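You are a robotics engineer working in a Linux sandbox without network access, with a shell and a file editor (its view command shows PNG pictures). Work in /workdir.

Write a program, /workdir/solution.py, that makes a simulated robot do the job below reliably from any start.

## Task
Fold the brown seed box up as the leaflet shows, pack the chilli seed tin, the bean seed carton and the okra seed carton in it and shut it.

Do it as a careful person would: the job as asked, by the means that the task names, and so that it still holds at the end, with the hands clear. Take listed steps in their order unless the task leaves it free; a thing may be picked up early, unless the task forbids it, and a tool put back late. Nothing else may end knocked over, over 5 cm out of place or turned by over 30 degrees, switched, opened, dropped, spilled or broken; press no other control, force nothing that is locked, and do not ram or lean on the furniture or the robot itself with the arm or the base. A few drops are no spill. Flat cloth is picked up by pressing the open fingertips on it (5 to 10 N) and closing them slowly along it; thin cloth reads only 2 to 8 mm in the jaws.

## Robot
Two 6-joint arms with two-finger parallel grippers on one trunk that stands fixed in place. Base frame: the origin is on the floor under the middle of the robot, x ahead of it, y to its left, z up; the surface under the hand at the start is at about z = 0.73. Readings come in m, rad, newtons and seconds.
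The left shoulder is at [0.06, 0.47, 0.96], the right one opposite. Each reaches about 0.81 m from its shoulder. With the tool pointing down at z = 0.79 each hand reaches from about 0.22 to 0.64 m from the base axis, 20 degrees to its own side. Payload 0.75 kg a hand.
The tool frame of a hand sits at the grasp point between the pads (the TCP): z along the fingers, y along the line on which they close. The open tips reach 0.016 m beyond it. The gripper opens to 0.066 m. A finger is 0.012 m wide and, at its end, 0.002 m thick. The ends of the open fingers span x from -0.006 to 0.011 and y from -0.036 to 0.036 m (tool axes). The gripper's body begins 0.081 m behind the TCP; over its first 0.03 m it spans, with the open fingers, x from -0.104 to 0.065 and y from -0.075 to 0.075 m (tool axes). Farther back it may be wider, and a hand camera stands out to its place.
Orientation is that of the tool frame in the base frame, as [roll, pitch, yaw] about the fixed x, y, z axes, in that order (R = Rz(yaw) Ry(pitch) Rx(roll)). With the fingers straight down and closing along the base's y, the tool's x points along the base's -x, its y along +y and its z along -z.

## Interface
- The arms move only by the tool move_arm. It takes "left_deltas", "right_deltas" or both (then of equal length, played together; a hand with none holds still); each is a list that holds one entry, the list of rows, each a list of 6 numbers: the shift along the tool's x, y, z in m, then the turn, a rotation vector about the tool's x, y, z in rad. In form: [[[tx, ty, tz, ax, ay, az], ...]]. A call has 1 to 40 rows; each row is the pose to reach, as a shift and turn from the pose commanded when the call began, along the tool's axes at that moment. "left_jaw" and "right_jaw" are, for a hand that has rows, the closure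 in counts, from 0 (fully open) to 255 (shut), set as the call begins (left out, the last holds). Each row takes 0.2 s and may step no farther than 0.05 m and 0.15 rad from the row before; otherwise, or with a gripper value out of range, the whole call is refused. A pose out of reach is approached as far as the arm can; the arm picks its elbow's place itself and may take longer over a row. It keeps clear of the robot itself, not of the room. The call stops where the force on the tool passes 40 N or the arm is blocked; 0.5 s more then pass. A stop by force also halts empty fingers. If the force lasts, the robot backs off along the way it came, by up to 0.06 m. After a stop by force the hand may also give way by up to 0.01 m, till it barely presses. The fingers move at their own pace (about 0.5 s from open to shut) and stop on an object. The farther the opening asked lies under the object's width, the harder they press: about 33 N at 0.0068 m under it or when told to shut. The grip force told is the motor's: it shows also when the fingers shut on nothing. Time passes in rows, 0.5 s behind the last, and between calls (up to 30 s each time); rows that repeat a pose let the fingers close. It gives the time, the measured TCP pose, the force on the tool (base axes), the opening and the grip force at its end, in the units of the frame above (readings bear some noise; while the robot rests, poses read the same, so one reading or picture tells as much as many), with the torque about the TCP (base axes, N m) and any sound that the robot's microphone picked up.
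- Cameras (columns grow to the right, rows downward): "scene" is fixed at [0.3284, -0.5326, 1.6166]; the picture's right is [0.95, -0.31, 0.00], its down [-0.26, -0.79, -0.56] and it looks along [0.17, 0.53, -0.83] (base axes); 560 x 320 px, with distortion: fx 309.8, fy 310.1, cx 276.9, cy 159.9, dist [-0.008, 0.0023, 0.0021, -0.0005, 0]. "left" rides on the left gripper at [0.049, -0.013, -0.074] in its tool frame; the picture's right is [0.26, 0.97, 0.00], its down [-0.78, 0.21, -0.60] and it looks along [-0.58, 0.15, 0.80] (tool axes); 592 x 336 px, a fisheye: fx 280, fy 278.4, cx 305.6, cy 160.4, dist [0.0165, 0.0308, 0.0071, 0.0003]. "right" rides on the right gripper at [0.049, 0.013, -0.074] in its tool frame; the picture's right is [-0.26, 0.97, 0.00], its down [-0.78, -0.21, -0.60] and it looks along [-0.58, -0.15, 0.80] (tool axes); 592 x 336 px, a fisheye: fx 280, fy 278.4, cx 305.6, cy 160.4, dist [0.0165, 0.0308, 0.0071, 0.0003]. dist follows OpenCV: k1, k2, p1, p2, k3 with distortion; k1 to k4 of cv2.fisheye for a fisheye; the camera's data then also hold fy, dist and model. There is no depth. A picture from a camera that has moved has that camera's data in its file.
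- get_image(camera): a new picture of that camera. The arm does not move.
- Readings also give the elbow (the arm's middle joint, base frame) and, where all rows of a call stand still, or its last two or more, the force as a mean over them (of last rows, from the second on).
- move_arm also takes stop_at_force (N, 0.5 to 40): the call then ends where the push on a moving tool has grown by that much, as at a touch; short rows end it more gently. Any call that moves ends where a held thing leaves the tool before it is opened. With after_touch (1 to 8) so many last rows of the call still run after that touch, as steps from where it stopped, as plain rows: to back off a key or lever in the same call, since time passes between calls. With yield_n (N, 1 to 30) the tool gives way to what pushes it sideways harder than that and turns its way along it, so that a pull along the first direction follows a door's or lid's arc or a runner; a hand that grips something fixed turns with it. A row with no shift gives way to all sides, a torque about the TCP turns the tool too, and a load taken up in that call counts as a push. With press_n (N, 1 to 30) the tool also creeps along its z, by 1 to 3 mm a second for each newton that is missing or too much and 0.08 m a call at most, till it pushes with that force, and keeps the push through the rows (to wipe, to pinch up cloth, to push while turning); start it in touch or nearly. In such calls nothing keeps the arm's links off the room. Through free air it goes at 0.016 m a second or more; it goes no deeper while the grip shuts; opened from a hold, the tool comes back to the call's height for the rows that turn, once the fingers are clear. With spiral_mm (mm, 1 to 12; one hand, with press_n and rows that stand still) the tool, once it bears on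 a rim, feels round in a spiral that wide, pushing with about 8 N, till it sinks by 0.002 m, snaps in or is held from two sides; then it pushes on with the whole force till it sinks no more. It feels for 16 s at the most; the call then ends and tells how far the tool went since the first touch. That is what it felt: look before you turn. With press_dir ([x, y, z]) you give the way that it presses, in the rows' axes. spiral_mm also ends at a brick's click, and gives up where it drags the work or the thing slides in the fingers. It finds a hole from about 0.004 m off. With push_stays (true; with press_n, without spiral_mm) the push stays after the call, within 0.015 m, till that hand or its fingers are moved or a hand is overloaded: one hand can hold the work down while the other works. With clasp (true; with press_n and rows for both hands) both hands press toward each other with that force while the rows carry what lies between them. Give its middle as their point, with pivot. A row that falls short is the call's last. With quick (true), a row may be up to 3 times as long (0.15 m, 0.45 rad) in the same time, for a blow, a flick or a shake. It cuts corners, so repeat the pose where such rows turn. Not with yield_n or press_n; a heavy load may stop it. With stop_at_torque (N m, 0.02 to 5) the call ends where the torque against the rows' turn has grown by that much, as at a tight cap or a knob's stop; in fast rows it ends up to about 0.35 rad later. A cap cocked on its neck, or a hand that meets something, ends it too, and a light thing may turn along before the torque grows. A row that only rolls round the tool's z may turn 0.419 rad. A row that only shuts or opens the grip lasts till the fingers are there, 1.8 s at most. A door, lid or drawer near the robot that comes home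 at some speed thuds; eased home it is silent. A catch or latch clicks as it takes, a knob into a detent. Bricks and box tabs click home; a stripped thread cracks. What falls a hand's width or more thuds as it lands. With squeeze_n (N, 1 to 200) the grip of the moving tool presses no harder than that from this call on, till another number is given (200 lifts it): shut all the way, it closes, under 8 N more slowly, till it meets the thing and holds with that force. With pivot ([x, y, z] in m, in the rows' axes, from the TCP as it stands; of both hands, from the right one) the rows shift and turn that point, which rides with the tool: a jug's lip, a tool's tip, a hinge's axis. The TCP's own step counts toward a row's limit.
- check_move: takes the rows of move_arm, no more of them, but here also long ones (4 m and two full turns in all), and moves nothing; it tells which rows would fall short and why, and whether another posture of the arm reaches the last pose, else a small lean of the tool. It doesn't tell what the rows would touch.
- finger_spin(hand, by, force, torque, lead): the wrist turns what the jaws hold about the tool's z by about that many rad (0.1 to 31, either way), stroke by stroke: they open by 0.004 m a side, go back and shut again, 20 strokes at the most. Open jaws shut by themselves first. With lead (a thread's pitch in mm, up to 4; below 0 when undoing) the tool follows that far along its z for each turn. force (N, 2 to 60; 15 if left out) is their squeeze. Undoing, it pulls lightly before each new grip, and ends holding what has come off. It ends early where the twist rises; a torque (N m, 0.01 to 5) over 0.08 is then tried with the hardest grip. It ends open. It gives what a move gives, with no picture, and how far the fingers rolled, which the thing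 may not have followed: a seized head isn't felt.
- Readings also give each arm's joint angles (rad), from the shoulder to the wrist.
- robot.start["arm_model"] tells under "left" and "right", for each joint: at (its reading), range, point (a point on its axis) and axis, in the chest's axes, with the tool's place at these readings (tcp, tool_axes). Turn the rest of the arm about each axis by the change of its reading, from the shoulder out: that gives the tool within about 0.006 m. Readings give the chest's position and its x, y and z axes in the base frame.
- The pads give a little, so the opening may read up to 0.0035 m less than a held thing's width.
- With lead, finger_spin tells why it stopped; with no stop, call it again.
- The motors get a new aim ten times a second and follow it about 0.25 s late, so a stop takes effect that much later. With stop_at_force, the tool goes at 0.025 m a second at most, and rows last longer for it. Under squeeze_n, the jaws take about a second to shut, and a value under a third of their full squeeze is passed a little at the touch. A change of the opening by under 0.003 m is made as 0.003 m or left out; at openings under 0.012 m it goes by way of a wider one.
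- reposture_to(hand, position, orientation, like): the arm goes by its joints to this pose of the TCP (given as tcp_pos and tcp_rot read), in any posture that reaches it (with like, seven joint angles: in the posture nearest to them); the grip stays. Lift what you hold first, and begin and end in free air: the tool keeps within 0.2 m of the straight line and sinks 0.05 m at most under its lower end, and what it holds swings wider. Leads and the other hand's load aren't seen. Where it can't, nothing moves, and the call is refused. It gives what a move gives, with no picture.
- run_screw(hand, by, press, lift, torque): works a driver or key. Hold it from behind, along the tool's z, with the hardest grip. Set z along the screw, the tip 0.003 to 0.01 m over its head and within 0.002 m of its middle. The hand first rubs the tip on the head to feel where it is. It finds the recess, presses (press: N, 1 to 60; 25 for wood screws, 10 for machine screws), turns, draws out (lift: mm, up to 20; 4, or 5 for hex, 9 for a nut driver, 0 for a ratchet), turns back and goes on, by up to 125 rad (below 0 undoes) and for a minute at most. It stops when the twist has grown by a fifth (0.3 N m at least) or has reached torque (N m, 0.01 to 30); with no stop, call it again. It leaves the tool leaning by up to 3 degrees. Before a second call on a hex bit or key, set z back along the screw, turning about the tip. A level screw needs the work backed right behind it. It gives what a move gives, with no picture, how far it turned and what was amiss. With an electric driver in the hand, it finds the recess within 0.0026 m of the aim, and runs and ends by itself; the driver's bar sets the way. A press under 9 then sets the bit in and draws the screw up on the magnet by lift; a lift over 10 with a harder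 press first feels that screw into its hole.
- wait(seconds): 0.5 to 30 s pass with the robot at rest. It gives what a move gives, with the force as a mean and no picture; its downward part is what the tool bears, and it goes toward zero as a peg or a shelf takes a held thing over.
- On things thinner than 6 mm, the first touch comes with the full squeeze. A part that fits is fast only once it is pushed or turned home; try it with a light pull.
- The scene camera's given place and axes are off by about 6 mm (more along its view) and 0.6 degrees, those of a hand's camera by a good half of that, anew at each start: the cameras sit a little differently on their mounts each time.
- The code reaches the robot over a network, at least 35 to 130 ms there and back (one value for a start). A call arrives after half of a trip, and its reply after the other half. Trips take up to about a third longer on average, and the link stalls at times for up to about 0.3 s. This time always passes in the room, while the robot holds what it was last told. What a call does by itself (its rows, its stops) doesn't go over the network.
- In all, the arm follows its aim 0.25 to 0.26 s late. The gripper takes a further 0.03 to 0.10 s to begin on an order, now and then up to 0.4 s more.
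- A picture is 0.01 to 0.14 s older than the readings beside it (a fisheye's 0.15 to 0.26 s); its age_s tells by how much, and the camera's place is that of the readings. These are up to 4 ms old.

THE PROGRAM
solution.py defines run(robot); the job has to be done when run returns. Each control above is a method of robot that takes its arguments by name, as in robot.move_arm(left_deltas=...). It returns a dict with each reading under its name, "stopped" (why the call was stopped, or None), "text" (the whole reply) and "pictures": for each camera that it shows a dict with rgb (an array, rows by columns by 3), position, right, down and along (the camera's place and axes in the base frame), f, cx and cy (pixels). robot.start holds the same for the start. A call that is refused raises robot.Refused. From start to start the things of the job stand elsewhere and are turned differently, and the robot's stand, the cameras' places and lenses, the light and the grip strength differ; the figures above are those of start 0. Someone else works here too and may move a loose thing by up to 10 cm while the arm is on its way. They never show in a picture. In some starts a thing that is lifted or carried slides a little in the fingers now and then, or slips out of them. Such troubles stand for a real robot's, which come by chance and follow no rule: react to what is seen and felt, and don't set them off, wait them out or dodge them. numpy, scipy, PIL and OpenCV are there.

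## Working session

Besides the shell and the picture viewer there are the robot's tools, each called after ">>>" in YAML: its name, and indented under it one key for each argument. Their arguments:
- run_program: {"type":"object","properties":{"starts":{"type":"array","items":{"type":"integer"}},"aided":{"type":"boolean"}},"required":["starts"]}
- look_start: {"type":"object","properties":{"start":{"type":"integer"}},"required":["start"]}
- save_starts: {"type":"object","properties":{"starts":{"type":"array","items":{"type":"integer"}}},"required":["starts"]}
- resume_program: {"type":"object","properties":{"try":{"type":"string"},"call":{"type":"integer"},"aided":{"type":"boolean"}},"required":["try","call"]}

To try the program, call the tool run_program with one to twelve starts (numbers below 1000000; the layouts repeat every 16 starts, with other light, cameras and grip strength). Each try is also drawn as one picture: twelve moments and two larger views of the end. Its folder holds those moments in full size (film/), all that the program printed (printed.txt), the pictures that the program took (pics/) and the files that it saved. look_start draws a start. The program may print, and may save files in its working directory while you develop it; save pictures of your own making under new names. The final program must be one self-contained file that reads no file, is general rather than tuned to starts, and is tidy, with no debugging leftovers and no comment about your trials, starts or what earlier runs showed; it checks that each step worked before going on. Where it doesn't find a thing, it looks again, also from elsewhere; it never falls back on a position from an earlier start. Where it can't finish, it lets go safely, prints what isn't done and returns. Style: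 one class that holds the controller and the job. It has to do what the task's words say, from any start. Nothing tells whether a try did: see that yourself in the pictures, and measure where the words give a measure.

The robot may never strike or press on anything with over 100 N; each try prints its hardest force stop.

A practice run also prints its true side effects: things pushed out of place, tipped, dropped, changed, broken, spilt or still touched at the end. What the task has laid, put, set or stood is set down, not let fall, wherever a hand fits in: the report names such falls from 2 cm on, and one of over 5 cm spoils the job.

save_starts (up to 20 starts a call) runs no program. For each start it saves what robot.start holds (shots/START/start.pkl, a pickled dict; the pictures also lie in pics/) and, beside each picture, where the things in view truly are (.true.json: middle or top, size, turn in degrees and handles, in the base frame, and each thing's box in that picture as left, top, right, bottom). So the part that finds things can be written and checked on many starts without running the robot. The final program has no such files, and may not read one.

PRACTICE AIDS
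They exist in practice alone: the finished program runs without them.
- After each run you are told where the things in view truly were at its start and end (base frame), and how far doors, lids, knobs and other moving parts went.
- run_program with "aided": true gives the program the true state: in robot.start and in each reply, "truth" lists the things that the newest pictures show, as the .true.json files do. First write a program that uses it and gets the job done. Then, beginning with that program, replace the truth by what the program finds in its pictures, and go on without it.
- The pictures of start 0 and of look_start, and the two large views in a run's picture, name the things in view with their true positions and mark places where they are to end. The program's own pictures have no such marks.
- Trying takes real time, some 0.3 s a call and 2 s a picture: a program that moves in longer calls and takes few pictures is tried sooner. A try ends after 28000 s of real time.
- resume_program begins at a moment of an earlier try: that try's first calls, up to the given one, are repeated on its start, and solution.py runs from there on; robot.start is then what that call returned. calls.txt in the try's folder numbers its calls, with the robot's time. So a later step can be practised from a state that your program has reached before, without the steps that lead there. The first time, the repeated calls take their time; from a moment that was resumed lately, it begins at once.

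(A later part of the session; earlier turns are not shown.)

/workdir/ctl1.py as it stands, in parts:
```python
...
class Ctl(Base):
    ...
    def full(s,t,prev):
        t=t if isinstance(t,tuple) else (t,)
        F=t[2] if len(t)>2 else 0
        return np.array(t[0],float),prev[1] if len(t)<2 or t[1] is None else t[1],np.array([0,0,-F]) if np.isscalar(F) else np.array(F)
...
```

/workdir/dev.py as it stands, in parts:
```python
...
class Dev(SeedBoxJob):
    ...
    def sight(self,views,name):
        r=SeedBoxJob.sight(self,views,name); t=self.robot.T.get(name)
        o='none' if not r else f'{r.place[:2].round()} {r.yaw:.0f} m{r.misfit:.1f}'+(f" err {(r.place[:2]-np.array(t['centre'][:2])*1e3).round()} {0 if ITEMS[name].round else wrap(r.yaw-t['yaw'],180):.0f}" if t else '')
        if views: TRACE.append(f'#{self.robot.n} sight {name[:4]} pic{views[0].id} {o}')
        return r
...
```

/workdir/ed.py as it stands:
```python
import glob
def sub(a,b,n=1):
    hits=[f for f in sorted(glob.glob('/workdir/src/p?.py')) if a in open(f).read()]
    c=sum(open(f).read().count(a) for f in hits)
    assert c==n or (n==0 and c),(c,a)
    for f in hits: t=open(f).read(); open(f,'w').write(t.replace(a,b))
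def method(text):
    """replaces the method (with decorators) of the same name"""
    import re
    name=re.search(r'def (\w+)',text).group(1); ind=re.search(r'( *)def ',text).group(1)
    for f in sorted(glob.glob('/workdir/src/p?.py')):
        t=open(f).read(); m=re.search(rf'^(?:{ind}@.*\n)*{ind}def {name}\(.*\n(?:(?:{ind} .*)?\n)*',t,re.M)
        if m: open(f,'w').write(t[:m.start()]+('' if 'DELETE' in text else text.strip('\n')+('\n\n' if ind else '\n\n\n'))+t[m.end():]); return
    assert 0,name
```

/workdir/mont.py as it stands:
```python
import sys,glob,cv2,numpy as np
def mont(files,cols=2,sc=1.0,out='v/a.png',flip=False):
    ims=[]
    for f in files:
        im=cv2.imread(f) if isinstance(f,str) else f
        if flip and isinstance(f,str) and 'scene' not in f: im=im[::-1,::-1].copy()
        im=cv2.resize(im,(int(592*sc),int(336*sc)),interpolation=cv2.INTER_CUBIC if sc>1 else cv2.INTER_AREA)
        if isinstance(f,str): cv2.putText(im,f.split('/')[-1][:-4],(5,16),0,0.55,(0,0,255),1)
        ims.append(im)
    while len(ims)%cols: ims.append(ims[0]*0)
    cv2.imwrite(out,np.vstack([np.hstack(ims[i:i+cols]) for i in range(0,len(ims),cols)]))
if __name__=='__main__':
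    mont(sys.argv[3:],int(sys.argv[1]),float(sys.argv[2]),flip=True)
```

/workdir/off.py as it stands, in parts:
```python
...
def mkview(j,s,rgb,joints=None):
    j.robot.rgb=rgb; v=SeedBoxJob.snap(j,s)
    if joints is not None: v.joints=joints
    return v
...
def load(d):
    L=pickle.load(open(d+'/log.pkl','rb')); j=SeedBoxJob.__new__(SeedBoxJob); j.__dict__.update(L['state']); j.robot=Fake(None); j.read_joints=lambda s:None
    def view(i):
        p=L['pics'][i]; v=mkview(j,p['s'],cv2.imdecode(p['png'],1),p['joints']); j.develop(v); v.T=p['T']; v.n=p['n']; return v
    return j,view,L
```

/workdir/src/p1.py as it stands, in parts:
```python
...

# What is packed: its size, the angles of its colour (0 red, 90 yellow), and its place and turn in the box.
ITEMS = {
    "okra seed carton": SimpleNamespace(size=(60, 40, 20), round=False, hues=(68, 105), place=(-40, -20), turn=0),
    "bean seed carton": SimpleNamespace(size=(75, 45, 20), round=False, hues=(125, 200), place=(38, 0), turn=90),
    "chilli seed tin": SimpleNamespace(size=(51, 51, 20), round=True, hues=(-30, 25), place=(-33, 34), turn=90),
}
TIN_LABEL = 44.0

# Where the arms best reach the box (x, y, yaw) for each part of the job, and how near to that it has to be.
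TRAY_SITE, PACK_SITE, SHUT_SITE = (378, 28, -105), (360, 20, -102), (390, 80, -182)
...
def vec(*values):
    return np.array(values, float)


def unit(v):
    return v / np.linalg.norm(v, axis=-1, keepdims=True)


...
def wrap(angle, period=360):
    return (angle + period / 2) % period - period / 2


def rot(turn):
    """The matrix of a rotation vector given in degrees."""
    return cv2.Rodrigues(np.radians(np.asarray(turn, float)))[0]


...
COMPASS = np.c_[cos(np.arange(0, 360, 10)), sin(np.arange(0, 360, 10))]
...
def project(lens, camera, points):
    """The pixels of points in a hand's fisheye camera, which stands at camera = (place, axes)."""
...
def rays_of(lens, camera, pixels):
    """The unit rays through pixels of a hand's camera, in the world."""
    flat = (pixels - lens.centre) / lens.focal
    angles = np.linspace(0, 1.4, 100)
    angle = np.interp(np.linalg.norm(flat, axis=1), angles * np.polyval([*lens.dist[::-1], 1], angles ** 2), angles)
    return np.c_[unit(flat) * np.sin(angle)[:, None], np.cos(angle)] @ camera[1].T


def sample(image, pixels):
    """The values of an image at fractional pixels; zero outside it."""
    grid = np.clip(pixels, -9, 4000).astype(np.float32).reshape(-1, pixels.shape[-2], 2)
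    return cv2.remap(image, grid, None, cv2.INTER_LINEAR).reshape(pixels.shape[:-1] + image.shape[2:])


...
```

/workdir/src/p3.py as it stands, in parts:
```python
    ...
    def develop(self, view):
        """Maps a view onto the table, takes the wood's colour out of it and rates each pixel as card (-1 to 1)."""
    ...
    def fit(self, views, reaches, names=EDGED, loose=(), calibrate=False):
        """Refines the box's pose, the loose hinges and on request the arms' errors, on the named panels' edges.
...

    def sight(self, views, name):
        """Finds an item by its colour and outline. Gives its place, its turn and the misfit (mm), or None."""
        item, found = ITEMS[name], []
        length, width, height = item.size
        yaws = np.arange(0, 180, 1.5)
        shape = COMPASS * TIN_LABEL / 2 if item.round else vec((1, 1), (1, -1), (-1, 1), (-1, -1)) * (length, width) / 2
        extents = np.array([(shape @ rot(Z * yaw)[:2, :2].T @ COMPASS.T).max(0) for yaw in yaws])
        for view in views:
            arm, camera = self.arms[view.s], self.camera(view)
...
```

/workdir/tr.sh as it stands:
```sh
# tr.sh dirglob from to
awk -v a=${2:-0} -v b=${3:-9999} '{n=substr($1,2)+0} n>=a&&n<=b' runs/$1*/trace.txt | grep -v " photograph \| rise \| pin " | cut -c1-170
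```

```bash
cd /workdir && ls shots | wc -l; cat > t1.py <<'E'
from off import *
for d in sorted(glob.glob('runs/*/log.pkl'))[::-1]:
    try:
        L=pickle.load(open(d,'rb'))
        if 'state' not in L: continue
        P=L['pics']; m={s:np.median([np.percentile(cv2.imdecode(p['png'],1)[:120,150:450].reshape(-1,3),60,axis=0)[::-1] for p in P[:12] if p['s']==s],0).astype(int) for s in (-1,1)}
        print(d[5:-8],len(P),m[-1],m[1])
    except Exception as e: pass
E
python3 t1.py 2>/dev/null
```

```text
16
072_start329 89 [147 173 194] [168 199 219]
072_start327 103 [125 156 184] [167 211 244]
072_start323 156 [133 178 213] [204 252 255]
072_start320 107 [143 188 220] [133 173 208]
070_start208 4 [138 181 220] [114 150 193]
069_start208 4 [139 174 208] [110 152 195]
068_start208 46 [139 183 225] [116 156 196]
067_start208 2 [132 172 210] [119 157 193]
066_start243 50 [123 163 195] [137 176 201]
066_start208 64 [129 171 211] [128 168 209]
065_start243 4 [123 168 205] [132 177 214]
064_start243 48 [124 163 195] [137 176 203]
064_start231 60 [146 181 210] [180 219 247]
064_start208 48 [130 171 211] [128 169 209]
063_start262 46 [121 166 200] [135 175 209]
063_start243 42 [123 163 195] [137 175 201]
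063_start231 60 [147 181 210] [181 219 247]
063_start208 60 [129 171 212] [129 169 210]
062_start208 4 [138 187 238] [128 174 224]
061_start208 6 [133 179 229] [135 180 229]
060_start266 42 [155 179 194] [166 191 203]
060_start251 42 [113 144 174] [170 196 215]
060_start229 42 [138 168 194] [141 172 194]
060_start208 42 [130 171 211] [129 169 210]
058_start193 12 [154 185 206] [143 180 210]
058_start183 12 [128 157 178] [143 166 178]
058_start166 12 [129 156 181] [147 178 199]
058_start148 12 [102 130 157] [127 154 175]
058_start131 12 [139 167 182] [150 169 182]
058_start114 12 [144 181 205] [135 161 183]
```

```bash
cd /workdir && cp -r src old/src_072 && python3 - <<'E'
from ed import *
method('''
    def trace(self, view, item, tint, place, reach):
        """Shifts and turns an item's silhouette near the place till the tint best rises into it from all sides."""
        arm, camera, (length, width, height) = self.arms[view.s], self.camera(view), item.size
        sunk = (camera[0] - place)[:2] * height / camera[0][2] * (not item.round)
        half = int(50 + np.abs(sunk).max())
        steps = np.arange(-half - reach, half + reach + 1.0)
        grid = np.stack(np.meshgrid(steps + place[0], steps + place[1], height), -1)[:, :, 0]
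        pixels = project(arm.lens, camera, grid)
        slopes = np.array(np.gradient(cv2.GaussianBlur(sample(tint, pixels), (0, 0), 0.8)))
        slopes *= sample(arm.clear, pixels) / np.sqrt((slopes ** 2).sum(0) + 0.04 ** 2)
        inflow = -np.gradient(slopes[0], axis=0) - np.gradient(slopes[1], axis=1)
        top = COMPASS * TIN_LABEL / 2 if item.round else vec((1, 1), (1, -1), (-1, 1), (-1, -1)) * (length, width) / 2
        found = []
        for yaw in [0] if item.round else range(0, 180, 2):
            corners = top @ rot(Z * yaw)[:2, :2].T + half
            hull = cv2.convexHull((np.vstack([corners, corners + sunk]) * 16).astype(np.int32))
            shape = cv2.fillConvexPoly(np.zeros((2 * half + 1,) * 2, np.float32), hull, 1, shift=4)
            scores = cv2.matchTemplate(inflow, shape, cv2.TM_CCORR) * 16 / cv2.arcLength(hull, True)
            _, score, _, spot = cv2.minMaxLoc(scores)
            found.append(SimpleNamespace(place=place + vec(*spot, reach) - reach, yaw=yaw, quality=score))
        return max(found, key=lambda seen: seen.quality)

    def sight(self, views, name):
        """Finds an item by its colour and outline. Gives its place and turn, or None."""
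        item, found = ITEMS[name], []
        for view in views:
            arm, camera = self.arms[view.s], self.camera(view)
            colour = view.redness + 1j * (view.warmth - view.redness)
            hue = wrap(np.angle(colour, deg=True) - 90) + 90
            mask = (np.abs(colour) * arm.clear > 0.22) & (hue > item.hues[0]) & (hue < item.hues[1])
            mask = cv2.morphologyEx(mask.astype(np.uint8), cv2.MORPH_OPEN, np.ones((2, 2)))
            _, _, stats, centres = cv2.connectedComponentsWithStats(cv2.dilate(mask, np.ones((5, 5))))
            tint = (colour * np.exp(-1j * np.radians(np.mean(item.hues)))).real.astype(np.float32)
            areas = stats[1:, cv2.CC_STAT_AREA]
            for index in np.argsort(-areas)[:3]:
                ray = rays_of(arm.lens, camera, centres[index + 1][None])[0]
                distance = (camera[0][2] - item.size[2]) / max(-ray[2], 1e-3)
                place = (camera[0] + ray * distance) * (1, 1, 0)
                if areas[index] > 120 and ray[2] < -0.5 and 150 < place[0] < 750 and abs(place[1]) < 600:
                    seen = self.trace(view, item, tint, self.trace(view, item, tint, place, 45).place, 6)
                    found.append((seen.quality - distance / 2000, seen))
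        return max((pair for pair in found if pair[1].quality > MINQ), key=lambda pair: pair[0], default=(0, None))[1]
'''.replace('    def trace','    def sight',1))
t=open('src/p3.py').read().replace('def sight(self, view, item','def trace(self, view, item'); open('src/p3.py','w').write(t)
sub('TIN_LABEL = 44.0\n','TIN_LABEL = 44.0\nMINQ = 0.0\n')
E
sed -i 's/m{r.misfit:.1f}/q{r.quality:.2f}/' dev.py
cat > t2.py <<'E'
from off import *
import off
R=[]
for d in sys.argv[2:]:
    d=glob.glob(f'runs/{d}*')[0]; j,view,L=load(d)
    bias=np.median([l['out'][0][:2]-l['truth'][0][:2] for l in L['looks'] if l['truth'][0] is not None],0) if L['looks'] else np.zeros(2)
    for i,p in enumerate(L['pics']):
        if i>=12 and i<len(L['pics'])-32 and not 76<i<100: continue
        im=cv2.imdecode(p['png'],1); g=float(sys.argv[1]); 
        if g: im=np.clip(im*(g/np.percentile(im[:120,150:450,1],60)),0,255).astype(np.uint8)
        v=mkview(j,p['s'],im,p['joints']); j.develop(v); cam=j.camera(v); arm=j.arms[v.s]
        for n in ITEMS:
            t=p['T'].get(n) or next((q['T'][n] for q in L['pics'] if n in q['T']),None)
            if not t: continue
            c=vec(*(np.array(t['centre'][:2])*1e3+bias),20); pts=c+np.c_[COMPASS*25,np.zeros(36)]
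            vis=sample(arm.clear,project(arm.lens,cam,pts)).mean()*(unit(c-cam[0])[2]<-.5); t0=time.time(); r=j.sight([v],n); t0=time.time()-t0
            R.append((d[5:],i,n[:4],vis,np.linalg.norm(c-cam[0]),r.quality if r else -1,np.linalg.norm((r.place-c)[:2]) if r else -1,0 if not r or ITEMS[n].round else abs(wrap(r.yaw-t['yaw'],180)),t0))
pickle.dump(R,open('/tmp/R.pkl','wb'))
for n in ('okra','bean','chil'):
  for lo,hi in((0,260),(260,999)):
    A=np.array([r[3:] for r in R if r[2]==n and r[3]>.95 and lo<r[4]<hi]); ok=(A[:,3]<8)&(A[:,3]>=0)&(A[:,4]<8)
    print(n,lo,len(A),'ok',ok.sum(),'q',np.percentile(A[ok,2],(0,10,50)),'err',np.percentile(A[ok,3],(50,95)),'yaw',np.percentile(A[ok,4],(50,95)),'t',A[:,5].mean().round(2))
bad=[r for r in R if (r[3]>.95 and r[5]<0) or (r[5]>0.25 and (r[6]>8 or r[7]>8))]
for r in sorted(bad,key=lambda r:-abs(r[5]))[:14]: print(*[x if isinstance(x,(str,int)) else round(float(x),2) for x in r[:8]])
E
python3 t2.py 0 072_start320 072_start323 072_start327 072_start329 058_start114 058_start148 058_start166 060_start251 060_start266
```

```text
okra 0 15 ok 10 q [0.43 0.45 0.56] err [5.31 6.51] yaw [0.  4.2] t 0.29
okra 260 108 ok 81 q [0.42 0.54 0.71] err [4.98 7.21] yaw [0. 3.] t 0.3
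bean 0 13 ok 12 q [0.35 0.38 0.57] err [2.52 4.97] yaw [1. 2.] t 0.32
bean 260 84 ok 66 q [0.36 0.57 0.73] err [3.95 6.6 ] yaw [1. 2.] t 0.24
chil 0 6 ok 6 q [0.98 0.98 0.99] err [2.44 2.72] yaw [0. 0.] t 0.01
chil 260 70 ok 54 q [0.3  0.71 0.95] err [2.67 5.29] yaw [0. 0.] t 0.01
072_start320 98 bean 1.0 371.16 -1 -1 0
072_start320 98 chil 1.0 348.4 -1 -1 0
072_start320 100 bean 1.0 385.31 -1 -1 0
072_start320 100 chil 1.0 366.27 -1 -1 0
072_start320 102 bean 1.0 366.74 -1 -1 0
072_start320 102 chil 1.0 353.97 -1 -1 0
072_start320 104 bean 1.0 378.82 -1 -1 0
072_start320 104 chil 1.0 368.69 -1 -1 0
072_start320 106 bean 1.0 378.76 -1 -1 0
072_start320 106 chil 1.0 369.76 -1 -1 0
072_start323 1 bean 1.0 387.98 -1 -1 0
072_start323 3 bean 1.0 348.42 -1 -1 0
072_start323 142 okra 1.0 532.57 -1 -1 0
072_start323 151 okra 1.0 533.57 -1 -1 0
```

```bash
cd /workdir && cat > t3.py <<'E'
import pickle
R=pickle.load(open('/tmp/R.pkl','rb'))
f=lambda r:' '.join(str(x if isinstance(x,(str,int)) else round(float(x),2)) for x in (r[0][-3:],*r[1:4],int(r[4]),r[5],int(r[6]),int(r[7])))
print('missed',[f(r) for r in R if r[3]>.95 and r[5]<0 and r[1]<90])
print('wrong',[f(r) for r in R if r[5]>0 and (r[6]>12 or r[7]>8)])
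print('near',[f(r) for r in R if r[4]<260 and r[2]=='okra' and r[3]>.95])
E
python3 t3.py
cat > t4.py <<'E'
from off import *
ims=[]; C={}
for a in sys.argv[1:]:
    d,i=a.split(':'); j,view,L=C.setdefault(d,load(glob.glob(f'runs/{d}*')[0])); v=view(int(i)); im=v.rgb[...,::-1].copy()
    for n,it in ITEMS.items():
        r=j.sight([v],n)
        if r:
            top=COMPASS*22 if it.round else vec((1,1),(1,-1),(-1,-1),(-1,1))*it.size[:2]/2
            for z in (20,):
                P=project(j.arms[v.s].lens,j.camera(v),np.c_[top,np.full(len(top),z)]@rot(Z*r.yaw).T+r.place); cv2.polylines(im,[(P*8).astype(np.int32)],True,(255,0,0),1,cv2.LINE_AA,3)
            cv2.putText(im,f'{r.quality:.2f}',tuple(P.max(0).astype(int)),0,.5,(0,0,255))
    cv2.putText(im,a,(5,330),0,.5,(0,0,255)); ims.append(im)
mont(ims)
E
```

```text
missed ['323 1 bean 1.0 387 -1 -1 0', '323 3 bean 1.0 348 -1 -1 0', '327 3 bean 1.0 360 -1 -1 0', '327 7 chil 1.0 612 -1 -1 0', '329 87 okra 1.0 315 -1 -1 0', '329 87 chil 1.0 347 -1 -1 0', '329 88 okra 1.0 349 -1 -1 0', '329 88 chil 1.0 318 -1 -1 0', '166 11 chil 1.0 609 -1 -1 0']
wrong ['320 75 bean 0.0 202 0.23 25 88', '320 98 okra 1.0 384 0.23 117 12', '320 100 okra 1.0 400 0.2 97 15', '320 102 okra 1.0 389 0.31 145 13', '320 104 okra 1.0 403 0.29 144 14', '320 106 okra 1.0 404 0.31 147 61', '323 10 okra 0.21 553 0.15 55 60', '323 79 okra 1.0 345 0.33 48 80', '323 81 okra 1.0 460 0.28 56 4', '323 81 bean 1.0 497 0.5 14 1', '323 82 okra 0.27 467 0.2 18 8', '323 90 okra 1.0 346 0.32 58 1', '323 92 okra 1.0 459 0.29 58 1', '323 92 bean 1.0 496 0.47 13 3', '323 93 okra 0.18 469 0.16 30 9', '323 99 okra 1.0 346 0.35 57 15', '323 128 bean 0.08 206 0.15 28 83', '323 129 okra 1.0 346 0.32 50 80', '323 130 okra 1.0 460 0.31 56 6', '323 130 bean 1.0 497 0.47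 14 3', '323 139 okra 1.0 368 0.36 33 12', '323 140 okra 0.31 396 0.24 37 44', '323 141 okra 1.0 482 0.27 20 2', '323 147 okra 1.0 220 0.35 26 8', '323 148 okra 1.0 366 0.36 33 8', '323 149 okra 0.37 396 0.25 30 82', '323 150 okra 1.0 486 0.25 36 88', '327 10 okra 0.72 548 0.47 11 12', '327 77 bean 1.0 141 0.61 15 0', '327 87 okra 0.84 360 0.33 31 4', '327 98 okra 1.0 396 0.28 163 44', '327 100 okra 1.0 401 0.28 98 7', '327 102 okra 1.0 407 0.28 104 39', '329 4 okra 0.42 599 0.28 12 86', '329 73 bean 0.78 166 0.34 19 88', '329 87 bean 1.0 332 0.19 85 89', '329 88 bean 1.0 325 0.22 17 89', '114 3 okra 0.0 338 0.23 55 24', '251 21 okra 0.15 196 0.26 17 87', '251 25 okra 0.0 280 0.22 18 85', '266 3 okra 0.13 389 0.23 12 89', '266 27 bean 0.0 294 0.1 8 9']
near ['320 75 okra 1.0 142 0.44 9 4', '320 76 okra 1.0 217 0.65 3 0', '320 77 okra 1.0 161 0.54 5 0', '323 78 okra 1.0 223 0.55 5 2', '323 87 okra 1.0 153 0.46 9 2', '323 98 okra 1.0 219 0.54 5 1', '323 124 okra 1.0 157 0.45 6 6', '323 127 okra 1.0 218 0.58 5 2', '323 128 okra 1.0 156 0.37 8 2', '323 138 okra 1.0 220 0.43 3 0', '323 147 okra 1.0 220 0.35 26 8', '327 72 okra 1.0 212 0.59 2 0', '327 73 okra 1.0 153 0.6 4 0', '329 72 okra 1.0 213 0.63 6 0', '329 73 okra 1.0 149 0.54 8 2']
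```

```bash
cd /workdir && python3 t4.py 072_start320:75 072_start329:73 072_start323:87 072_start323:79 072_start327:77 072_start323:147
```

```text
(no output)
```

View /workdir/v/a.png

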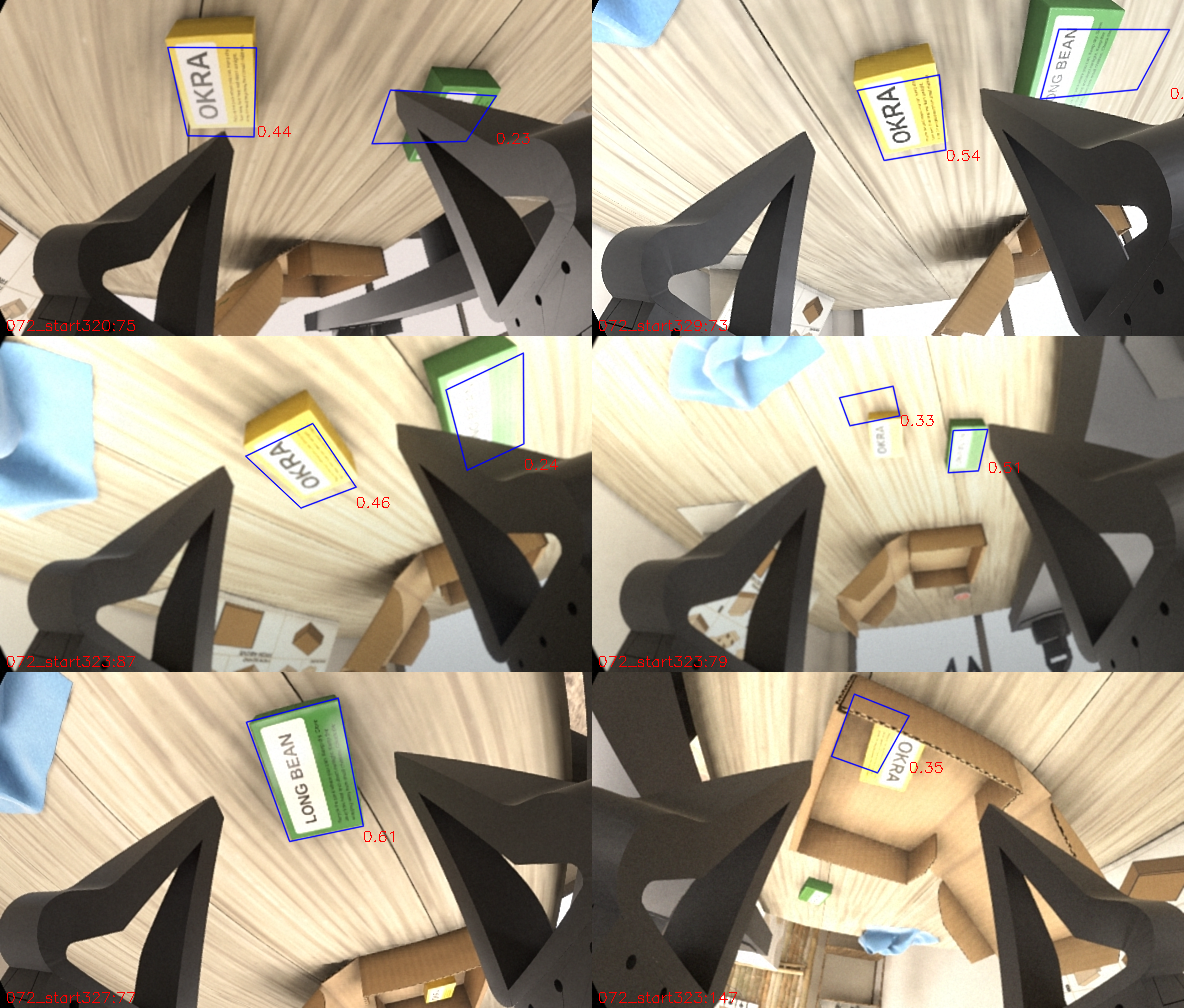

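```bash
cd /workdir && sh tr.sh 072_start327 346 381 | head -32; cat > t1.py <<'E'
from off import *
ims=[]
for d,i,n in (('072_start320',75,0),('072_start329',73,0),('072_start327',73,0),('072_start327',77,1),('072_start329',77,1),('072_start320',81,1)):
    j,view,L=load('runs/'+d); v=view(i); n=list(ITEMS)[n]; r=j.sight([v],n)
    g=np.stack(np.meshgrid(np.arange(-50,50,.25),-np.arange(-35,35,.25),20),-1)[:,:,0]@rot(Z*r.yaw).T+r.place
    im=sample(v.rgb,project(j.arms[v.s].lens,j.camera(v),g))[...,::-1].copy()
    im[20::40,::4]=(255,0,0); im[::4,::40]=(255,0,0); ims.append(im); print(r.place[:2]-np.array(v.T[n]['centre'][:2])*1e3,v.T[n].get('size'),j.camera(v)[0]-r.place)
cv2.imwrite('v/a.png',np.vstack([np.hstack(ims[:3]),np.hstack(ims[3:])]))
E
python3 t1.py
```

```text
#346 close_in | l -224,-35,201 e 1,2,1 F 5,12,1 w66 | r 266,62,201 e 1,-1,1 F -11,8,0 w66 | box 1,0,0 t0 
#348 sight bean pic76 [ 328. -296.] 72 m2.8 err [2. 3.] 0
#350 sight bean pic77 [ 327. -296.] 74 m3.2 err [11. 15.] 2
#351 transfer | r 318,37,32 e 1,-2,-2 F -1,-0,4 w66 | box 1,0,0 t0 
#352 transfer | r 318,38,5 e 1,-1,-1 F 1,-0,5 w66 | box 1,0,0 t0 
#353 transfer | r 319,38,4 e 2,-2,-2 F 2,-2,4 w0 | box 1,0,0 t0 
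#357 sight bean pic78 none
#358 seek | l -222,-35,203 e 2,1,3 F 5,13,1 w66 | box 1,0,1 t0 
#360 sight bean pic80 [ 265. -366.] 70 m4.6 err [-1.  6.] -0
#361 close_in | l -224,-37,201 e 0,-0,1 F 4,11,0 w66 | r 265,66,198 e 0,3,-2 F 8,-7,-2 w66 | box 1,0,1 t0 
#363 sight bean pic81 none
#364 seek | l -225,-37,201 e 0,-1,1 F 4,9,-1 w66 | box 1,0,1 t0 
#366 sight bean pic82 none
#367 seek | l -226,-38,201 e -1,-2,1 F 0,-2,-5 w66 | box 1,0,1 t0 
#369 sight bean pic83 [ 264. -367.] 70 m4.2 err [-2.  5.] -0
#371 sight bean pic84 [ 268. -369.] 72 m3.5 err [2. 3.] 1
#372 transfer | r 401,-6,32 e 2,-2,-2 F 1,1,6 w66 | box 1,0,1 t0 
#373 transfer | r 399,-3,6 e -0,0,-0 F -3,1,5 w66 | box 1,0,1 t0 
#374 transfer | r 400,-4,5 e 0,-0,-1 F -3,3,7 w44 | box 1,0,1 t0 
#375 transfer | r 38,-2,27 e -0,-2,1 F 8,-3,3 w44 | box 1,0,1 t0 
#376 transfer | r 37,-1,14 e -1,-1,6 F 10,-4,10 w44 | box 1,0,1 t0 
#377 transfer | r 38,-2,8 e -0,-2,0 F 6,-3,4 w52 | box 1,0,1 t0 
#378 transfer | r 37,-1,101 e -1,-1,1 F 0,0,-7 w52 | box 1,0,1 t0 
#381 sight bean pic85 [342.  -8.] 170 m4.1 err [2. 6.] 2
[-10.29   7.67] [0.06, 0.04, 0.02] [ -2.43 -97.44 129.2 ]
[ 7.99 12.12] [0.06, 0.04, 0.02] [ -14.75 -112.26  125.89]
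[-0.11  6.27] [0.06, 0.04, 0.02] [  -7.66 -116.01  124.96]
[11.07 12.71] [0.075, 0.045, 0.02] [-30.22 -53.68 153.31]
[4.95 9.39] [0.075, 0.045, 0.02] [  62.31 -205.    289.25]
[-0.61 -2.82] [0.075, 0.045, 0.02] [ -5.56  75.34 225.11]
```

View /workdir/v/a.png

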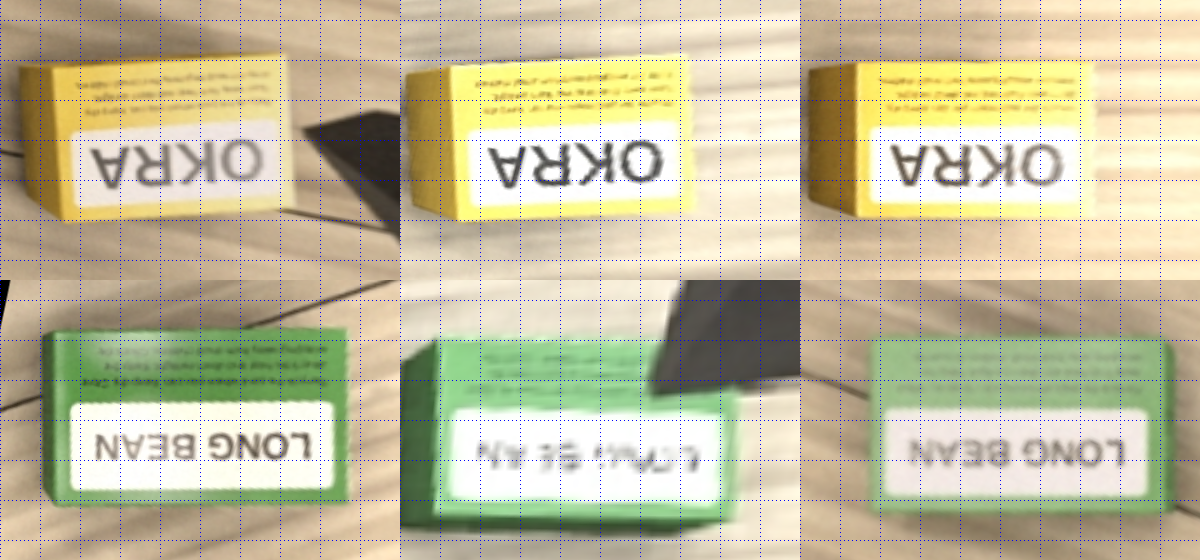

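```bash
cd /workdir && python3 - <<'E'
from ed import *
method('''
    def trace(self, view, item, tint, place, reach, yaws):
        """Shifts and turns an item's printed shape near the place till the tint best rises into it on all sides."""
        arm, camera, (length, width, height) = self.arms[view.s], self.camera(view), item.size
        sunk = (camera[0] - place)[:2] * height / camera[0][2]
        half = int(46 + np.abs(sunk).max())
        steps = np.arange(-half - reach, half + reach + 1.0)
        grid = np.stack(np.meshgrid(steps + place[0], steps + place[1], height), -1)[:, :, 0]
        pixels = project(arm.lens, camera, grid)
        slopes = np.array(np.gradient(cv2.GaussianBlur(sample(tint, pixels), (0, 0), 1.0)))
        slopes *= sample(arm.clear, pixels) / np.sqrt((slopes ** 2).sum(0) + 0.025 ** 2)
        inflow = -np.gradient(slopes[0], axis=0) - np.gradient(slopes[1], axis=1)
        found = []
        for yaw in [0] if item.round else yaws:
            top, label = CARTON_PRINT * (length, width) @ rot(Z * yaw)[:2, :2].T
            parts = [COMPASS * TIN_LABEL / 2] if item.round else [np.vstack([top, top + sunk]), label]
            shape, rim = np.zeros((2 * half + 1,) * 2, np.float32), 0
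            for part, value in zip(parts, (1, 0)):
                hull = cv2.convexHull(((part * 0.98 + half) * 16).astype(np.int32))
                cv2.fillConvexPoly(shape, hull, value, shift=4)
                rim += cv2.arcLength(hull, True) / 16
            _, score, _, spot = cv2.minMaxLoc(cv2.matchTemplate(inflow, shape, cv2.TM_CCORR))
            found.append(SimpleNamespace(place=place + vec(*spot, reach) - reach, yaw=yaw, quality=score / rim))
        return max(found, key=lambda seen: seen.quality)
''')
sub('tint = (colour * np.exp(-1j * np.radians(np.mean(item.hues)))).real.astype(np.float32)','tint = (0.8 * colour.real - 0.6 * colour.imag) * (1 if item.round else -1)')
sub('''                    seen = self.trace(view, item, tint, self.trace(view, item, tint, place, 45).place, 6)
''','''                    seen = self.trace(view, item, tint, place, 45, range(0, 360, 4))
                    seen = self.trace(view, item, tint, seen.place, 6, seen.yaw + np.arange(-6, 7))
''')
sub('TIN_LABEL = 44.0\n','''# The width of the tin's round label; a carton's top and its white label, in shares of its size.
TIN_LABEL = 44.0
CARTON_PRINT = np.array([[(-0.5, -0.5), (0.5, -0.5), (0.5, 0.5), (-0.5, 0.5)],
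                         [(-0.44, -0.42), (0.44, -0.42), (0.44, 0.07), (-0.44, 0.07)]])
''')
E
python3 t2.py 0 072_start320 072_start323 072_start327 072_start329 058_start114 058_start148 058_start166 060_start251 060_start266 | head -6; python3 t3.py
```

```text
okra 0 15 ok 15 q [0.48 0.55 0.64] err [2.83 5.86] yaw [0. 2.] t 0.22
okra 260 108 ok 89 q [0.27 0.44 0.69] err [3.63 6.6 ] yaw [1. 3.] t 0.22
bean 0 13 ok 12 q [0.66 0.68 0.83] err [1.77 2.94] yaw [0.5 1. ] t 0.23
bean 260 84 ok 68 q [0.39 0.69 0.87] err [3.06 5.43] yaw [0. 1.] t 0.18
chil 0 6 ok 6 q [1. 1. 1.] err [2.44 2.72] yaw [0. 0.] t 0.01
chil 260 70 ok 53 q [0.75 0.78 0.97] err [2.68 5.76] yaw [0. 0.] t 0.01
missed ['323 1 bean 1.0 387 -1 -1 0', '323 3 bean 1.0 348 -1 -1 0', '327 3 bean 1.0 360 -1 -1 0', '327 7 chil 1.0 612 -1 -1 0', '329 87 okra 1.0 315 -1 -1 0', '329 87 chil 1.0 347 -1 -1 0', '329 88 okra 1.0 349 -1 -1 0', '329 88 chil 1.0 318 -1 -1 0', '166 11 chil 1.0 609 -1 -1 0']
wrong ['320 93 okra 1.0 320 0.77 81 75', '320 95 okra 1.0 324 0.76 82 76', '320 98 okra 1.0 384 0.21 134 15', '320 100 okra 1.0 400 0.24 107 15', '320 102 okra 1.0 389 0.19 111 15', '320 104 okra 1.0 403 0.19 142 14', '320 106 okra 1.0 404 0.22 138 13', '323 10 okra 0.21 553 0.15 31 35', '323 11 okra 0.18 358 0.27 64 0', '323 81 okra 1.0 460 0.19 48 86', '323 82 okra 0.27 467 0.13 7 16', '323 93 okra 0.18 469 0.15 44 13', '323 140 okra 0.31 396 0.07 15 68', '323 141 okra 1.0 482 0.39 17 7', '323 149 okra 0.37 396 0.1 29 10', '323 150 okra 1.0 486 0.39 17 7', '327 77 bean 1.0 141 0.82 15 0', '327 87 okra 0.84 360 0.36 17 1', '327 98 okra 1.0 396 0.2 112 8', '327 100 okra 1.0 401 0.23 125 9', '327 102 okra 1.0 407 0.22 122 7', '329 87 bean 1.0 332 0.23 72 83', '329 88 bean 1.0 325 0.28 71 87', '114 3 okra 0.0 338 0.31 56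 23', '251 25 okra 0.0 280 0.16 13 34', '266 21 okra 0.0 204 0.16 20 52', '266 27 bean 0.0 294 0.09 49 12']
near ['320 75 okra 1.0 142 0.55 6 1', '320 76 okra 1.0 217 0.72 1 0', '320 77 okra 1.0 161 0.64 3 0', '323 78 okra 1.0 223 0.61 2 0', '323 87 okra 1.0 153 0.58 1 1', '323 98 okra 1.0 219 0.59 3 2', '323 124 okra 1.0 157 0.56 1 2', '323 127 okra 1.0 218 0.63 2 1', '323 128 okra 1.0 156 0.48 5 0', '323 138 okra 1.0 220 0.65 2 0', '323 147 okra 1.0 220 0.65 3 0', '327 72 okra 1.0 212 0.73 1 0', '327 73 okra 1.0 153 0.71 1 0', '329 72 okra 1.0 213 0.72 4 0', '329 73 okra 1.0 149 0.71 3 0']
```

```bash
cd /workdir && for g in 270 110; do python3 t2.py $g 072_start320 072_start327 072_start329 058_start114 058_start148  060_start251 | head -6; python3 t3.py | head -2 | cut -c1-1500; done
```

```text
okra 0 7 ok 6 q [0.28 0.37 0.56] err [3.66 4.27] yaw [0.5  1.75] t 0.23
okra 260 74 ok 36 q [0.35 0.39 0.58] err [4.78 7.33] yaw [1. 3.] t 0.39
bean 0 10 ok 8 q [0.73 0.74 0.8 ] err [2.12 3.36] yaw [0.   0.65] t 0.3
bean 260 69 ok 27 q [0.53 0.68 0.8 ] err [3.94 5.55] yaw [1. 1.] t 0.14
chil 0 6 ok 5 q [0.9  0.92 0.95] err [2.32 2.69] yaw [0. 0.] t 0.01
chil 260 53 ok 14 q [0.57 0.68 0.87] err [2.77 4.21] yaw [0. 0.] t 0.01
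missed ['320 2 chil 1.0 394 -1 -1 0', '320 87 bean 1.0 350 -1 -1 0', '320 88 bean 1.0 313 -1 -1 0', '327 0 bean 1.0 578 -1 -1 0', '327 7 chil 1.0 612 -1 -1 0', '327 8 bean 1.0 586 -1 -1 0', '327 85 bean 1.0 351 -1 -1 0', '327 86 bean 1.0 307 -1 -1 0', '327 89 bean 1.0 355 -1 -1 0', '327 89 chil 1.0 320 -1 -1 0', '329 83 chil 1.0 314 -1 -1 0', '329 84 chil 1.0 349 -1 -1 0', '329 86 chil 1.0 316 -1 -1 0', '329 87 bean 1.0 332 -1 -1 0', '329 87 chil 1.0 347 -1 -1 0', '329 88 bean 1.0 325 -1 -1 0', '329 88 chil 1.0 318 -1 -1 0', '114 2 chil 1.0 418 -1 -1 0', '148 8 bean 1.0 541 -1 -1 0', '251 0 bean 1.0 571 -1 -1 0', '251 6 bean 1.0 562 -1 -1 0', '251 8 bean 1.0 579 -1 -1 0']
wrong ['320 2 okra 0.0 639 0.21 689 76', '320 3 okra 0.51 413 0.36 93 83', '320 3 bean 1.0 386 0.17 266 1', '320 4 okra 0.49 598 0.19 494 62', '320 8 okra 0.0 621 0.17 453 64', '320 80 okra 1.0 358 0.23 94 13', '320 82 okra 0.0 365 0.61 402 45', '320 84 okra 1.0 361 0.24 91 13', '320 86 okra 0.0 362 0.63 410 45', '320 87 okra 1.0 305 0.28 58 71', '320 88 okra 1.0 358 0.29 76 75', '320 89 okra 0.0 321 0.18 79 84', '320 90 okra 0.0 284 0.2 263 17', '320 91 okra 1.0 307 0.28 45 10', '320 92 okra 1.0 357 0.21 165 6', '320 93 okra 1.0 320 0.68 83 77', '320 95 okra 1.0 324 0.74 82 75', '320 96 okra 1.0 367 0.32 39 1', '320 98 okra 1.0 384 0.21 126 66', '320 99 okra 1.0 300 0.52 83 78', '320 100 okra 1.0 400 0.14 64 12', '320 102 okra 1.0 389 0.18 84 15', '320 104 okra 1.0 403 0.19 130 14', '320 106 okra 1.0 404 0.2 128 17', '327 2 okra 0.0 605 0.19 553 0', '327 3 okra 0.77 370 0.38 84 19', '327 3 bean 1.0 360 0.21 265 37', '327 4 okra 0.0 566 0.16 408 10', '327 6 okra 0.0 563 0.18 374 18', '327 8 okra 1.0 586 0.22 427 18', '327 10 okra 0.72 548 0.23 450 70', '327 71 okra 0.0 319 0.25 445 12', '327 74 okra 1.0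 308 0.34 53 83', '327 75 okra 1.0 351 0.23 114 4', '327 77 okra 0.0 444 0.66 362 0', '327 77 bean 1.0 141 0.8 15 1', '327 78 okra 1.0 307 0.33 53 83', '327 79 okra 1.0 350 0.24 111 4', '327 84 okra 0.0 521 0.69 449 1', '327 84 bean 1.0 146 0.15 243 57', '327 85 okra 1.0 307 0.36 30 5', '327 86 okra 1.0 352 0.48 78 86', '327 88 okra 0.0 323 0.07 86 74', '327 94 okra 1.0 360 0.6
okra 0 7 ok 7 q [0.55 0.6  0.7 ] err [2.72 5.5 ] yaw [0.  0.7] t 0.19
okra 260 74 ok 61 q [0.42 0.5  0.74] err [3.87 6.06] yaw [1. 2.] t 0.21
bean 0 10 ok 9 q [0.75 0.78 0.83] err [2.02 2.74] yaw [0. 1.] t 0.2
bean 260 69 ok 58 q [0.4  0.71 0.89] err [3.08 5.35] yaw [0. 1.] t 0.17
chil 0 6 ok 6 q [1. 1. 1.] err [2.44 2.71] yaw [0. 0.] t 0.01
chil 260 53 ok 37 q [0.81 0.95 0.97] err [2.62 4.37] yaw [0. 0.] t 0.01
missed ['327 3 bean 1.0 360 -1 -1 0', '327 7 chil 1.0 612 -1 -1 0', '329 87 okra 1.0 315 -1 -1 0', '329 87 chil 1.0 347 -1 -1 0', '329 88 okra 1.0 349 -1 -1 0', '329 88 chil 1.0 318 -1 -1 0']
wrong ['320 93 okra 1.0 320 0.77 80 75', '320 95 okra 1.0 324 0.76 81 76', '320 98 okra 1.0 384 0.2 134 15', '320 100 okra 1.0 400 0.24 107 15', '320 102 okra 1.0 389 0.19 136 15', '320 104 okra 1.0 403 0.18 142 14', '320 106 okra 1.0 404 0.21 138 13', '327 77 bean 1.0 141 0.81 15 1', '327 87 bean 0.0 428 0.31 78 86', '327 93 okra 1.0 326 0.75 82 85', '327 98 okra 1.0 396 0.2 113 8', '327 100 okra 1.0 401 0.22 126 9', '327 102 okra 1.0 407 0.21 122 7', '329 87 bean 1.0 332 0.22 72 83', '329 88 bean 1.0 325 0.27 71 87', '114 3 okra 0.0 338 0.31 56 24', '251 25 okra 0.0 280 0.16 13 36']
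```

```bash
cd /workdir && python3 - <<'E'
from ed import *
method('''
    def sight(self, views, name):
        """Finds an item by its colour and print. Gives its place and turn, or None."""
        item, found = ITEMS[name], []
        for view in views:
            arm, camera = self.arms[view.s], self.camera(view)
            tint = (1.4 * view.redness - 0.6 * view.warmth) * (1 if item.round else -1)
            mask = cv2.morphologyEx((tint * arm.clear > 0.11).astype(np.uint8), cv2.MORPH_OPEN, np.ones((2, 2)))
            _, labels, stats, centres = cv2.connectedComponentsWithStats(cv2.dilate(mask, np.ones((5, 5))))
            rays = rays_of(arm.lens, camera, centres)
            distances = (camera[0][2] - item.size[2]) / np.maximum(-rays[:, 2], 1e-3)
            places = (camera[0] + rays * distances[:, None]) * (1, 1, 0)
            weights = np.bincount(labels.ravel(), (mask * (tint - 0.1)).ravel()) * (stats[:, cv2.CC_STAT_AREA] > 120)
            weights *= (rays[:, 2] < -0.5) & (np.abs(places[:, :2] - (450, 0)) < (300, 600)).all(1)
            for index in np.argsort(-weights)[:min(3, np.count_nonzero(weights))]:
                seen = self.trace(view, item, tint, places[index], 45, range(0, 360, 4))
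                fits = {other: self.trace(view, ITEMS[other], tint, seen.place, 12, seen.yaw + np.arange(-6, 7))
                        for other in ITEMS if ITEMS[other].round == item.round}
                if fits[name].quality >= max(0.6 if item.round else 0.36, *(fit.quality for fit in fits.values())):
                    found.append((fits[name].quality - distances[index] / 2000, fits[name]))
        return max(found, key=lambda pair: pair[0])[1] if found else None
''')
sub('MINQ = 0.0\n','')
sub(' hues=(68, 105),',''); sub(' hues=(125, 200),',''); sub(' hues=(-30, 25),','')
sub('its size, the angles of its colour (0 red, 90 yellow), and its place','its size and shape, and its place')
E
(python3 t2.py 0 072_start320 072_start323 072_start327 072_start329 058_start114 058_start148 058_start166 060_start251 060_start266 | head -6; python3 t3.py | head -2; python3 t2.py 270 072_start320 072_start327 072_start329 058_start114 058_start148  060_start251 | head -6; python3 t3.py | head -2 )| cut -c1-1200
```

```text
okra 0 15 ok 15 q [0.48 0.56 0.64] err [3.09 5.81] yaw [0. 2.] t 0.42
okra 260 108 ok 86 q [0.38 0.49 0.71] err [3.87 6.3 ] yaw [1. 3.] t 0.3
bean 0 13 ok 11 q [0.67 0.68 0.84] err [1.74 2.84] yaw [0. 1.] t 0.28
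bean 260 84 ok 69 q [0.4  0.64 0.86] err [2.91 5.44] yaw [0. 1.] t 0.33
chil 0 6 ok 6 q [1. 1. 1.] err [2.43 2.74] yaw [0. 0.] t 0.01
chil 260 70 ok 53 q [0.75 0.78 0.97] err [2.75 5.48] yaw [0. 0.] t 0.01
missed ['323 3 okra 1.0 368 -1 -1 0', '323 81 okra 1.0 460 -1 -1 0', '327 7 chil 1.0 612 -1 -1 0', '329 78 bean 1.0 150 -1 -1 0', '329 87 okra 1.0 315 -1 -1 0', '329 87 bean 1.0 332 -1 -1 0', '329 87 chil 1.0 347 -1 -1 0', '329 88 okra 1.0 349 -1 -1 0', '329 88 bean 1.0 325 -1 -1 0', '329 88 chil 1.0 318 -1 -1 0', '166 11 chil 1.0 609 -1 -1 0', '251 6 bean 1.0 562 -1 -1 0', '251 8 bean 1.0 579 -1 -1 0']
wrong ['323 80 okra 0.67 355 0.58 105 2', '323 91 okra 0.74 358 0.59 101 1', '323 131 okra 0.86 362 0.64 93 0', '323 141 bean 0.0 281 0.41 355 10', '323 150 bean 0.0 285 0.4 356 14', '327 77 bean 1.0 141 0.82 16 0', '329 78 okra 0.0 465 0.75 383 5', '166 1 okra 1.0 510 0.54 98 17', '166 3 okra 0.0 437 0.66 105 17', '166 10 okra 1.0 587 0.51 98 16', '251 6 okra 0.0 528 0.76 128 47', '251 8 okra 1.0 559 0.69 129 48']
okra 0 7 ok 3 q [0.46 0.48 0.59] err [3.14 4.58] yaw [1. 1.] t 0.32
okra 260 74 ok 44 q [0.38 0.42 0.59] err [4.82 7.06] yaw [1.   3.85] t 0.41
bean 0 10 ok 8 q [0.75 0.75 0.79] err [1.77 2.85] yaw [0. 1.] t 0.26
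bean 260 69 ok 45 q [0.38 0.57 0.78] err [3.33 6.35] yaw [0. 1.] t 0.39
chil 0 6 ok 6 q [0.9  0.92 0.95] err [2.42 2.68] yaw [0. 0.] t 0.01
chil 260 53 ok 25 q [0.67 0.69 0.75] err [2.32 3.82] yaw [0. 0.] t 0.01
missed ['320 1 okra 1.0 483 -1 -1 0', '320 1 chil 1.0 627 -1 -1 0', '320 2 chil 1.0 394 -1 -1 0', '320 77 okra 1.0 161 -1 -1 0', '320 79 okra 1.0 305 -1 -1 0', '320 83 okra 1.0 311 -1 -1 0', '320 88 bean 1.0 313 -1 -1 0', '327 3 bean 1.0 360 -1 -1 0', '327 5 okra 1.0 367 -1 -1 0', '327 7 chil 1.0 612 -1 -1 0', '327 74 okra 1.0 308 -1 -1 0', '327 78 okra 1.0 307 -1 -1 0', '327 79 okra 1.0 350 -1 -1 0', '327 85 okra 1.0 307 -1 -1 0', '327 86 bean 1.0 307 -1 -1 0', '327 89 okra 1.0 312 -1 -1 0', '327 89 chil 1.0 320 -1 -1 0', '329 74 okra 1.0 306 -1 -1 0', '329 78 bean 1.0 150 -1 -1 0', '329 79 okra 1.0 305 -1 -1 0', '329 83 okra 1.0 307 -1 -1 0', '329 83 chil 1.0 314 -1 -1 0', '329 86 bean 1.0 323 -1 -1 0', '329 86 chil 1.0 316 -1 -1 0', '329 87 okra 1.0 315 -1 -1 0', '329 87 bean 1.0 332 -1 -1 0', '329 87 chil 1.0 347 -1 -1 0', '329 88 okra 1.0 349 -1 -1 0', '329 88 bean 1.0 325 -1 -1 0', '329 88 chil 1.0 318 -1 -1 0', '114 0 chil 1.0 470 -1 -1 0', '114 2 chil 1.0 418 -1 -1 0', '114 3 bean 1.0 330 -1 -1 0', '148 8 okra 1.0 592 -1 -1 0', '251 8 bean 1.0 579 -1 -1 0']
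wrong ['320 93 okra 1.0 320 0.68 84 77', '327 72 okra 1.0 212 0.66 82 17', '327 74 bean 0.0 575 0.5 351 2', '327 77 bean 1.0 141 0.8 15 1', '327 78 bean 0.0 647 0.5 430 4', '327 85 bean 1.0 351 0.52 67 87', '327 86 okra 1.0 352 0.75 79 86', '327 89 bean 1.0 355 0.55 84 86', '329 72 okra 1.0 213 0.69 88 5', '329 74 bean 0.0 586 0.45 375 4', '329 78 okra 0.0 465 0.75 391 5', '114 3 okra 0.0 338 0.45 91 23', '251 8 okra 1.0 559 0.57 127 48']
```

```bash
cd /workdir && python3 - <<'E'
from ed import *
sub('''                seen = self.trace(view, item, tint, places[index], 45, range(0, 360, 4))
                fits = {other: self.trace(view, ITEMS[other], tint, seen.place, 12, seen.yaw + np.arange(-6, 7))
                        for other in ITEMS if ITEMS[other].round == item.round}
                if fits[name].quality >= max(0.6 if item.round else 0.36, *(fit.quality for fit in fits.values())):
                    found.append((fits[name].quality - distances[index] / 2000, fits[name]))
''','''                red, green, _ = view.rgb[labels * mask == index].T
                if (np.mean(red < 0.9 * green) > 0.15) == (item.colour == "green"):
                    seen = self.trace(view, item, tint, places[index], 45, range(0, 360, 4))
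                    seen = self.trace(view, item, tint, seen.place, 6, seen.yaw + np.arange(-6, 7))
                    if seen.quality > (0.6 if item.round else 0.36):
                        found.append((seen.quality - distances[index] / 2000, seen))
''')
sub('(1 if item.round else -1)','(1 if item.colour == "red" else -1)')
sub('(60, 40, 20), round=False,','(60, 40, 20), round=False, colour="yellow",')
sub('(75, 45, 20), round=False,','(75, 45, 20), round=False, colour="green",')
sub('(51, 51, 20), round=True,','(51, 51, 20), round=True, colour="red",')
sub('its size and shape, and its place','its size, shape and colour, and its place')
E
(python3 t2.py 0 072_start320 072_start323 072_start327 072_start329 058_start114 058_start148 058_start166 060_start251 060_start266 | head -6; python3 t3.py | head -2; python3 t2.py 270 072_start320 072_start327 072_start329 058_start114 058_start148  060_start251 | head -6; python3 t3.py | sed -n 2p )| cut -c1-700
```

```text
okra 0 15 ok 15 q [0.48 0.56 0.64] err [3.09 5.81] yaw [0. 2.] t 0.15
okra 260 108 ok 89 q [0.38 0.46 0.7 ] err [3.82 6.37] yaw [1. 3.] t 0.14
bean 0 13 ok 12 q [0.67 0.68 0.83] err [1.77 2.88] yaw [0. 1.] t 0.18
bean 260 84 ok 71 q [0.4  0.64 0.85] err [2.91 5.38] yaw [0. 1.] t 0.12
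chil 0 6 ok 6 q [1. 1. 1.] err [2.43 2.74] yaw [0. 0.] t 0.01
chil 260 70 ok 53 q [0.75 0.78 0.97] err [2.75 5.48] yaw [0. 0.] t 0.01
missed ['323 3 okra 1.0 368 -1 -1 0', '323 81 okra 1.0 460 -1 -1 0', '327 7 chil 1.0 612 -1 -1 0', '329 87 okra 1.0 315 -1 -1 0', '329 87 bean 1.0 332 -1 -1 0', '329 87 chil 1.0 347 -1 -1 0', '329 88 okra 1.0 349 -1 -1 0', '329 88 bean 1.0 325 -1 -1 0', '329 88 chil 1.0 318 -1 -1 0', '166 11 chil 1.0 609 -1 -1 0']
wrong ['323 141 okra 1.0 482 0.39 17 7', '323 150 okra 1.0 486 0.38 17 7', '327 77 bean 1.0 141 0.82 16 0']
okra 0 7 ok 5 q [0.46 0.49 0.59] err [3.14 4.64] yaw [1.  1.8] t 0.13
okra 260 74 ok 44 q [0.38 0.39 0.58] err [5.03 7.35] yaw [1.   3.85] t 0.29
bean 0 10 ok 9 q [0.74 0.75 0.79] err [1.87 2.95] yaw [0. 1.] t 0.23
bean 260 69 ok 44 q [0.38 0.57 0.78] err [3.28 5.48] yaw [0.5 1. ] t 0.11
chil 0 6 ok 6 q [0.9  0.92 0.95] err [2.42 2.68] yaw [0. 0.] t 0.01
chil 260 53 ok 25 q [0.67 0.69 0.75] err [2.32 3.82] yaw [0. 0.] t 0.01
wrong ['320 93 okra 1.0 320 0.52 89 79', '327 77 bean 1.0 141 0.8 15 1', '327 86 okra 1.0 352 0.51 79 86', '329 85 okra 1.0 315 0.71 77 89', '114 3 bean 1.0 330 0.36 24 88']
```

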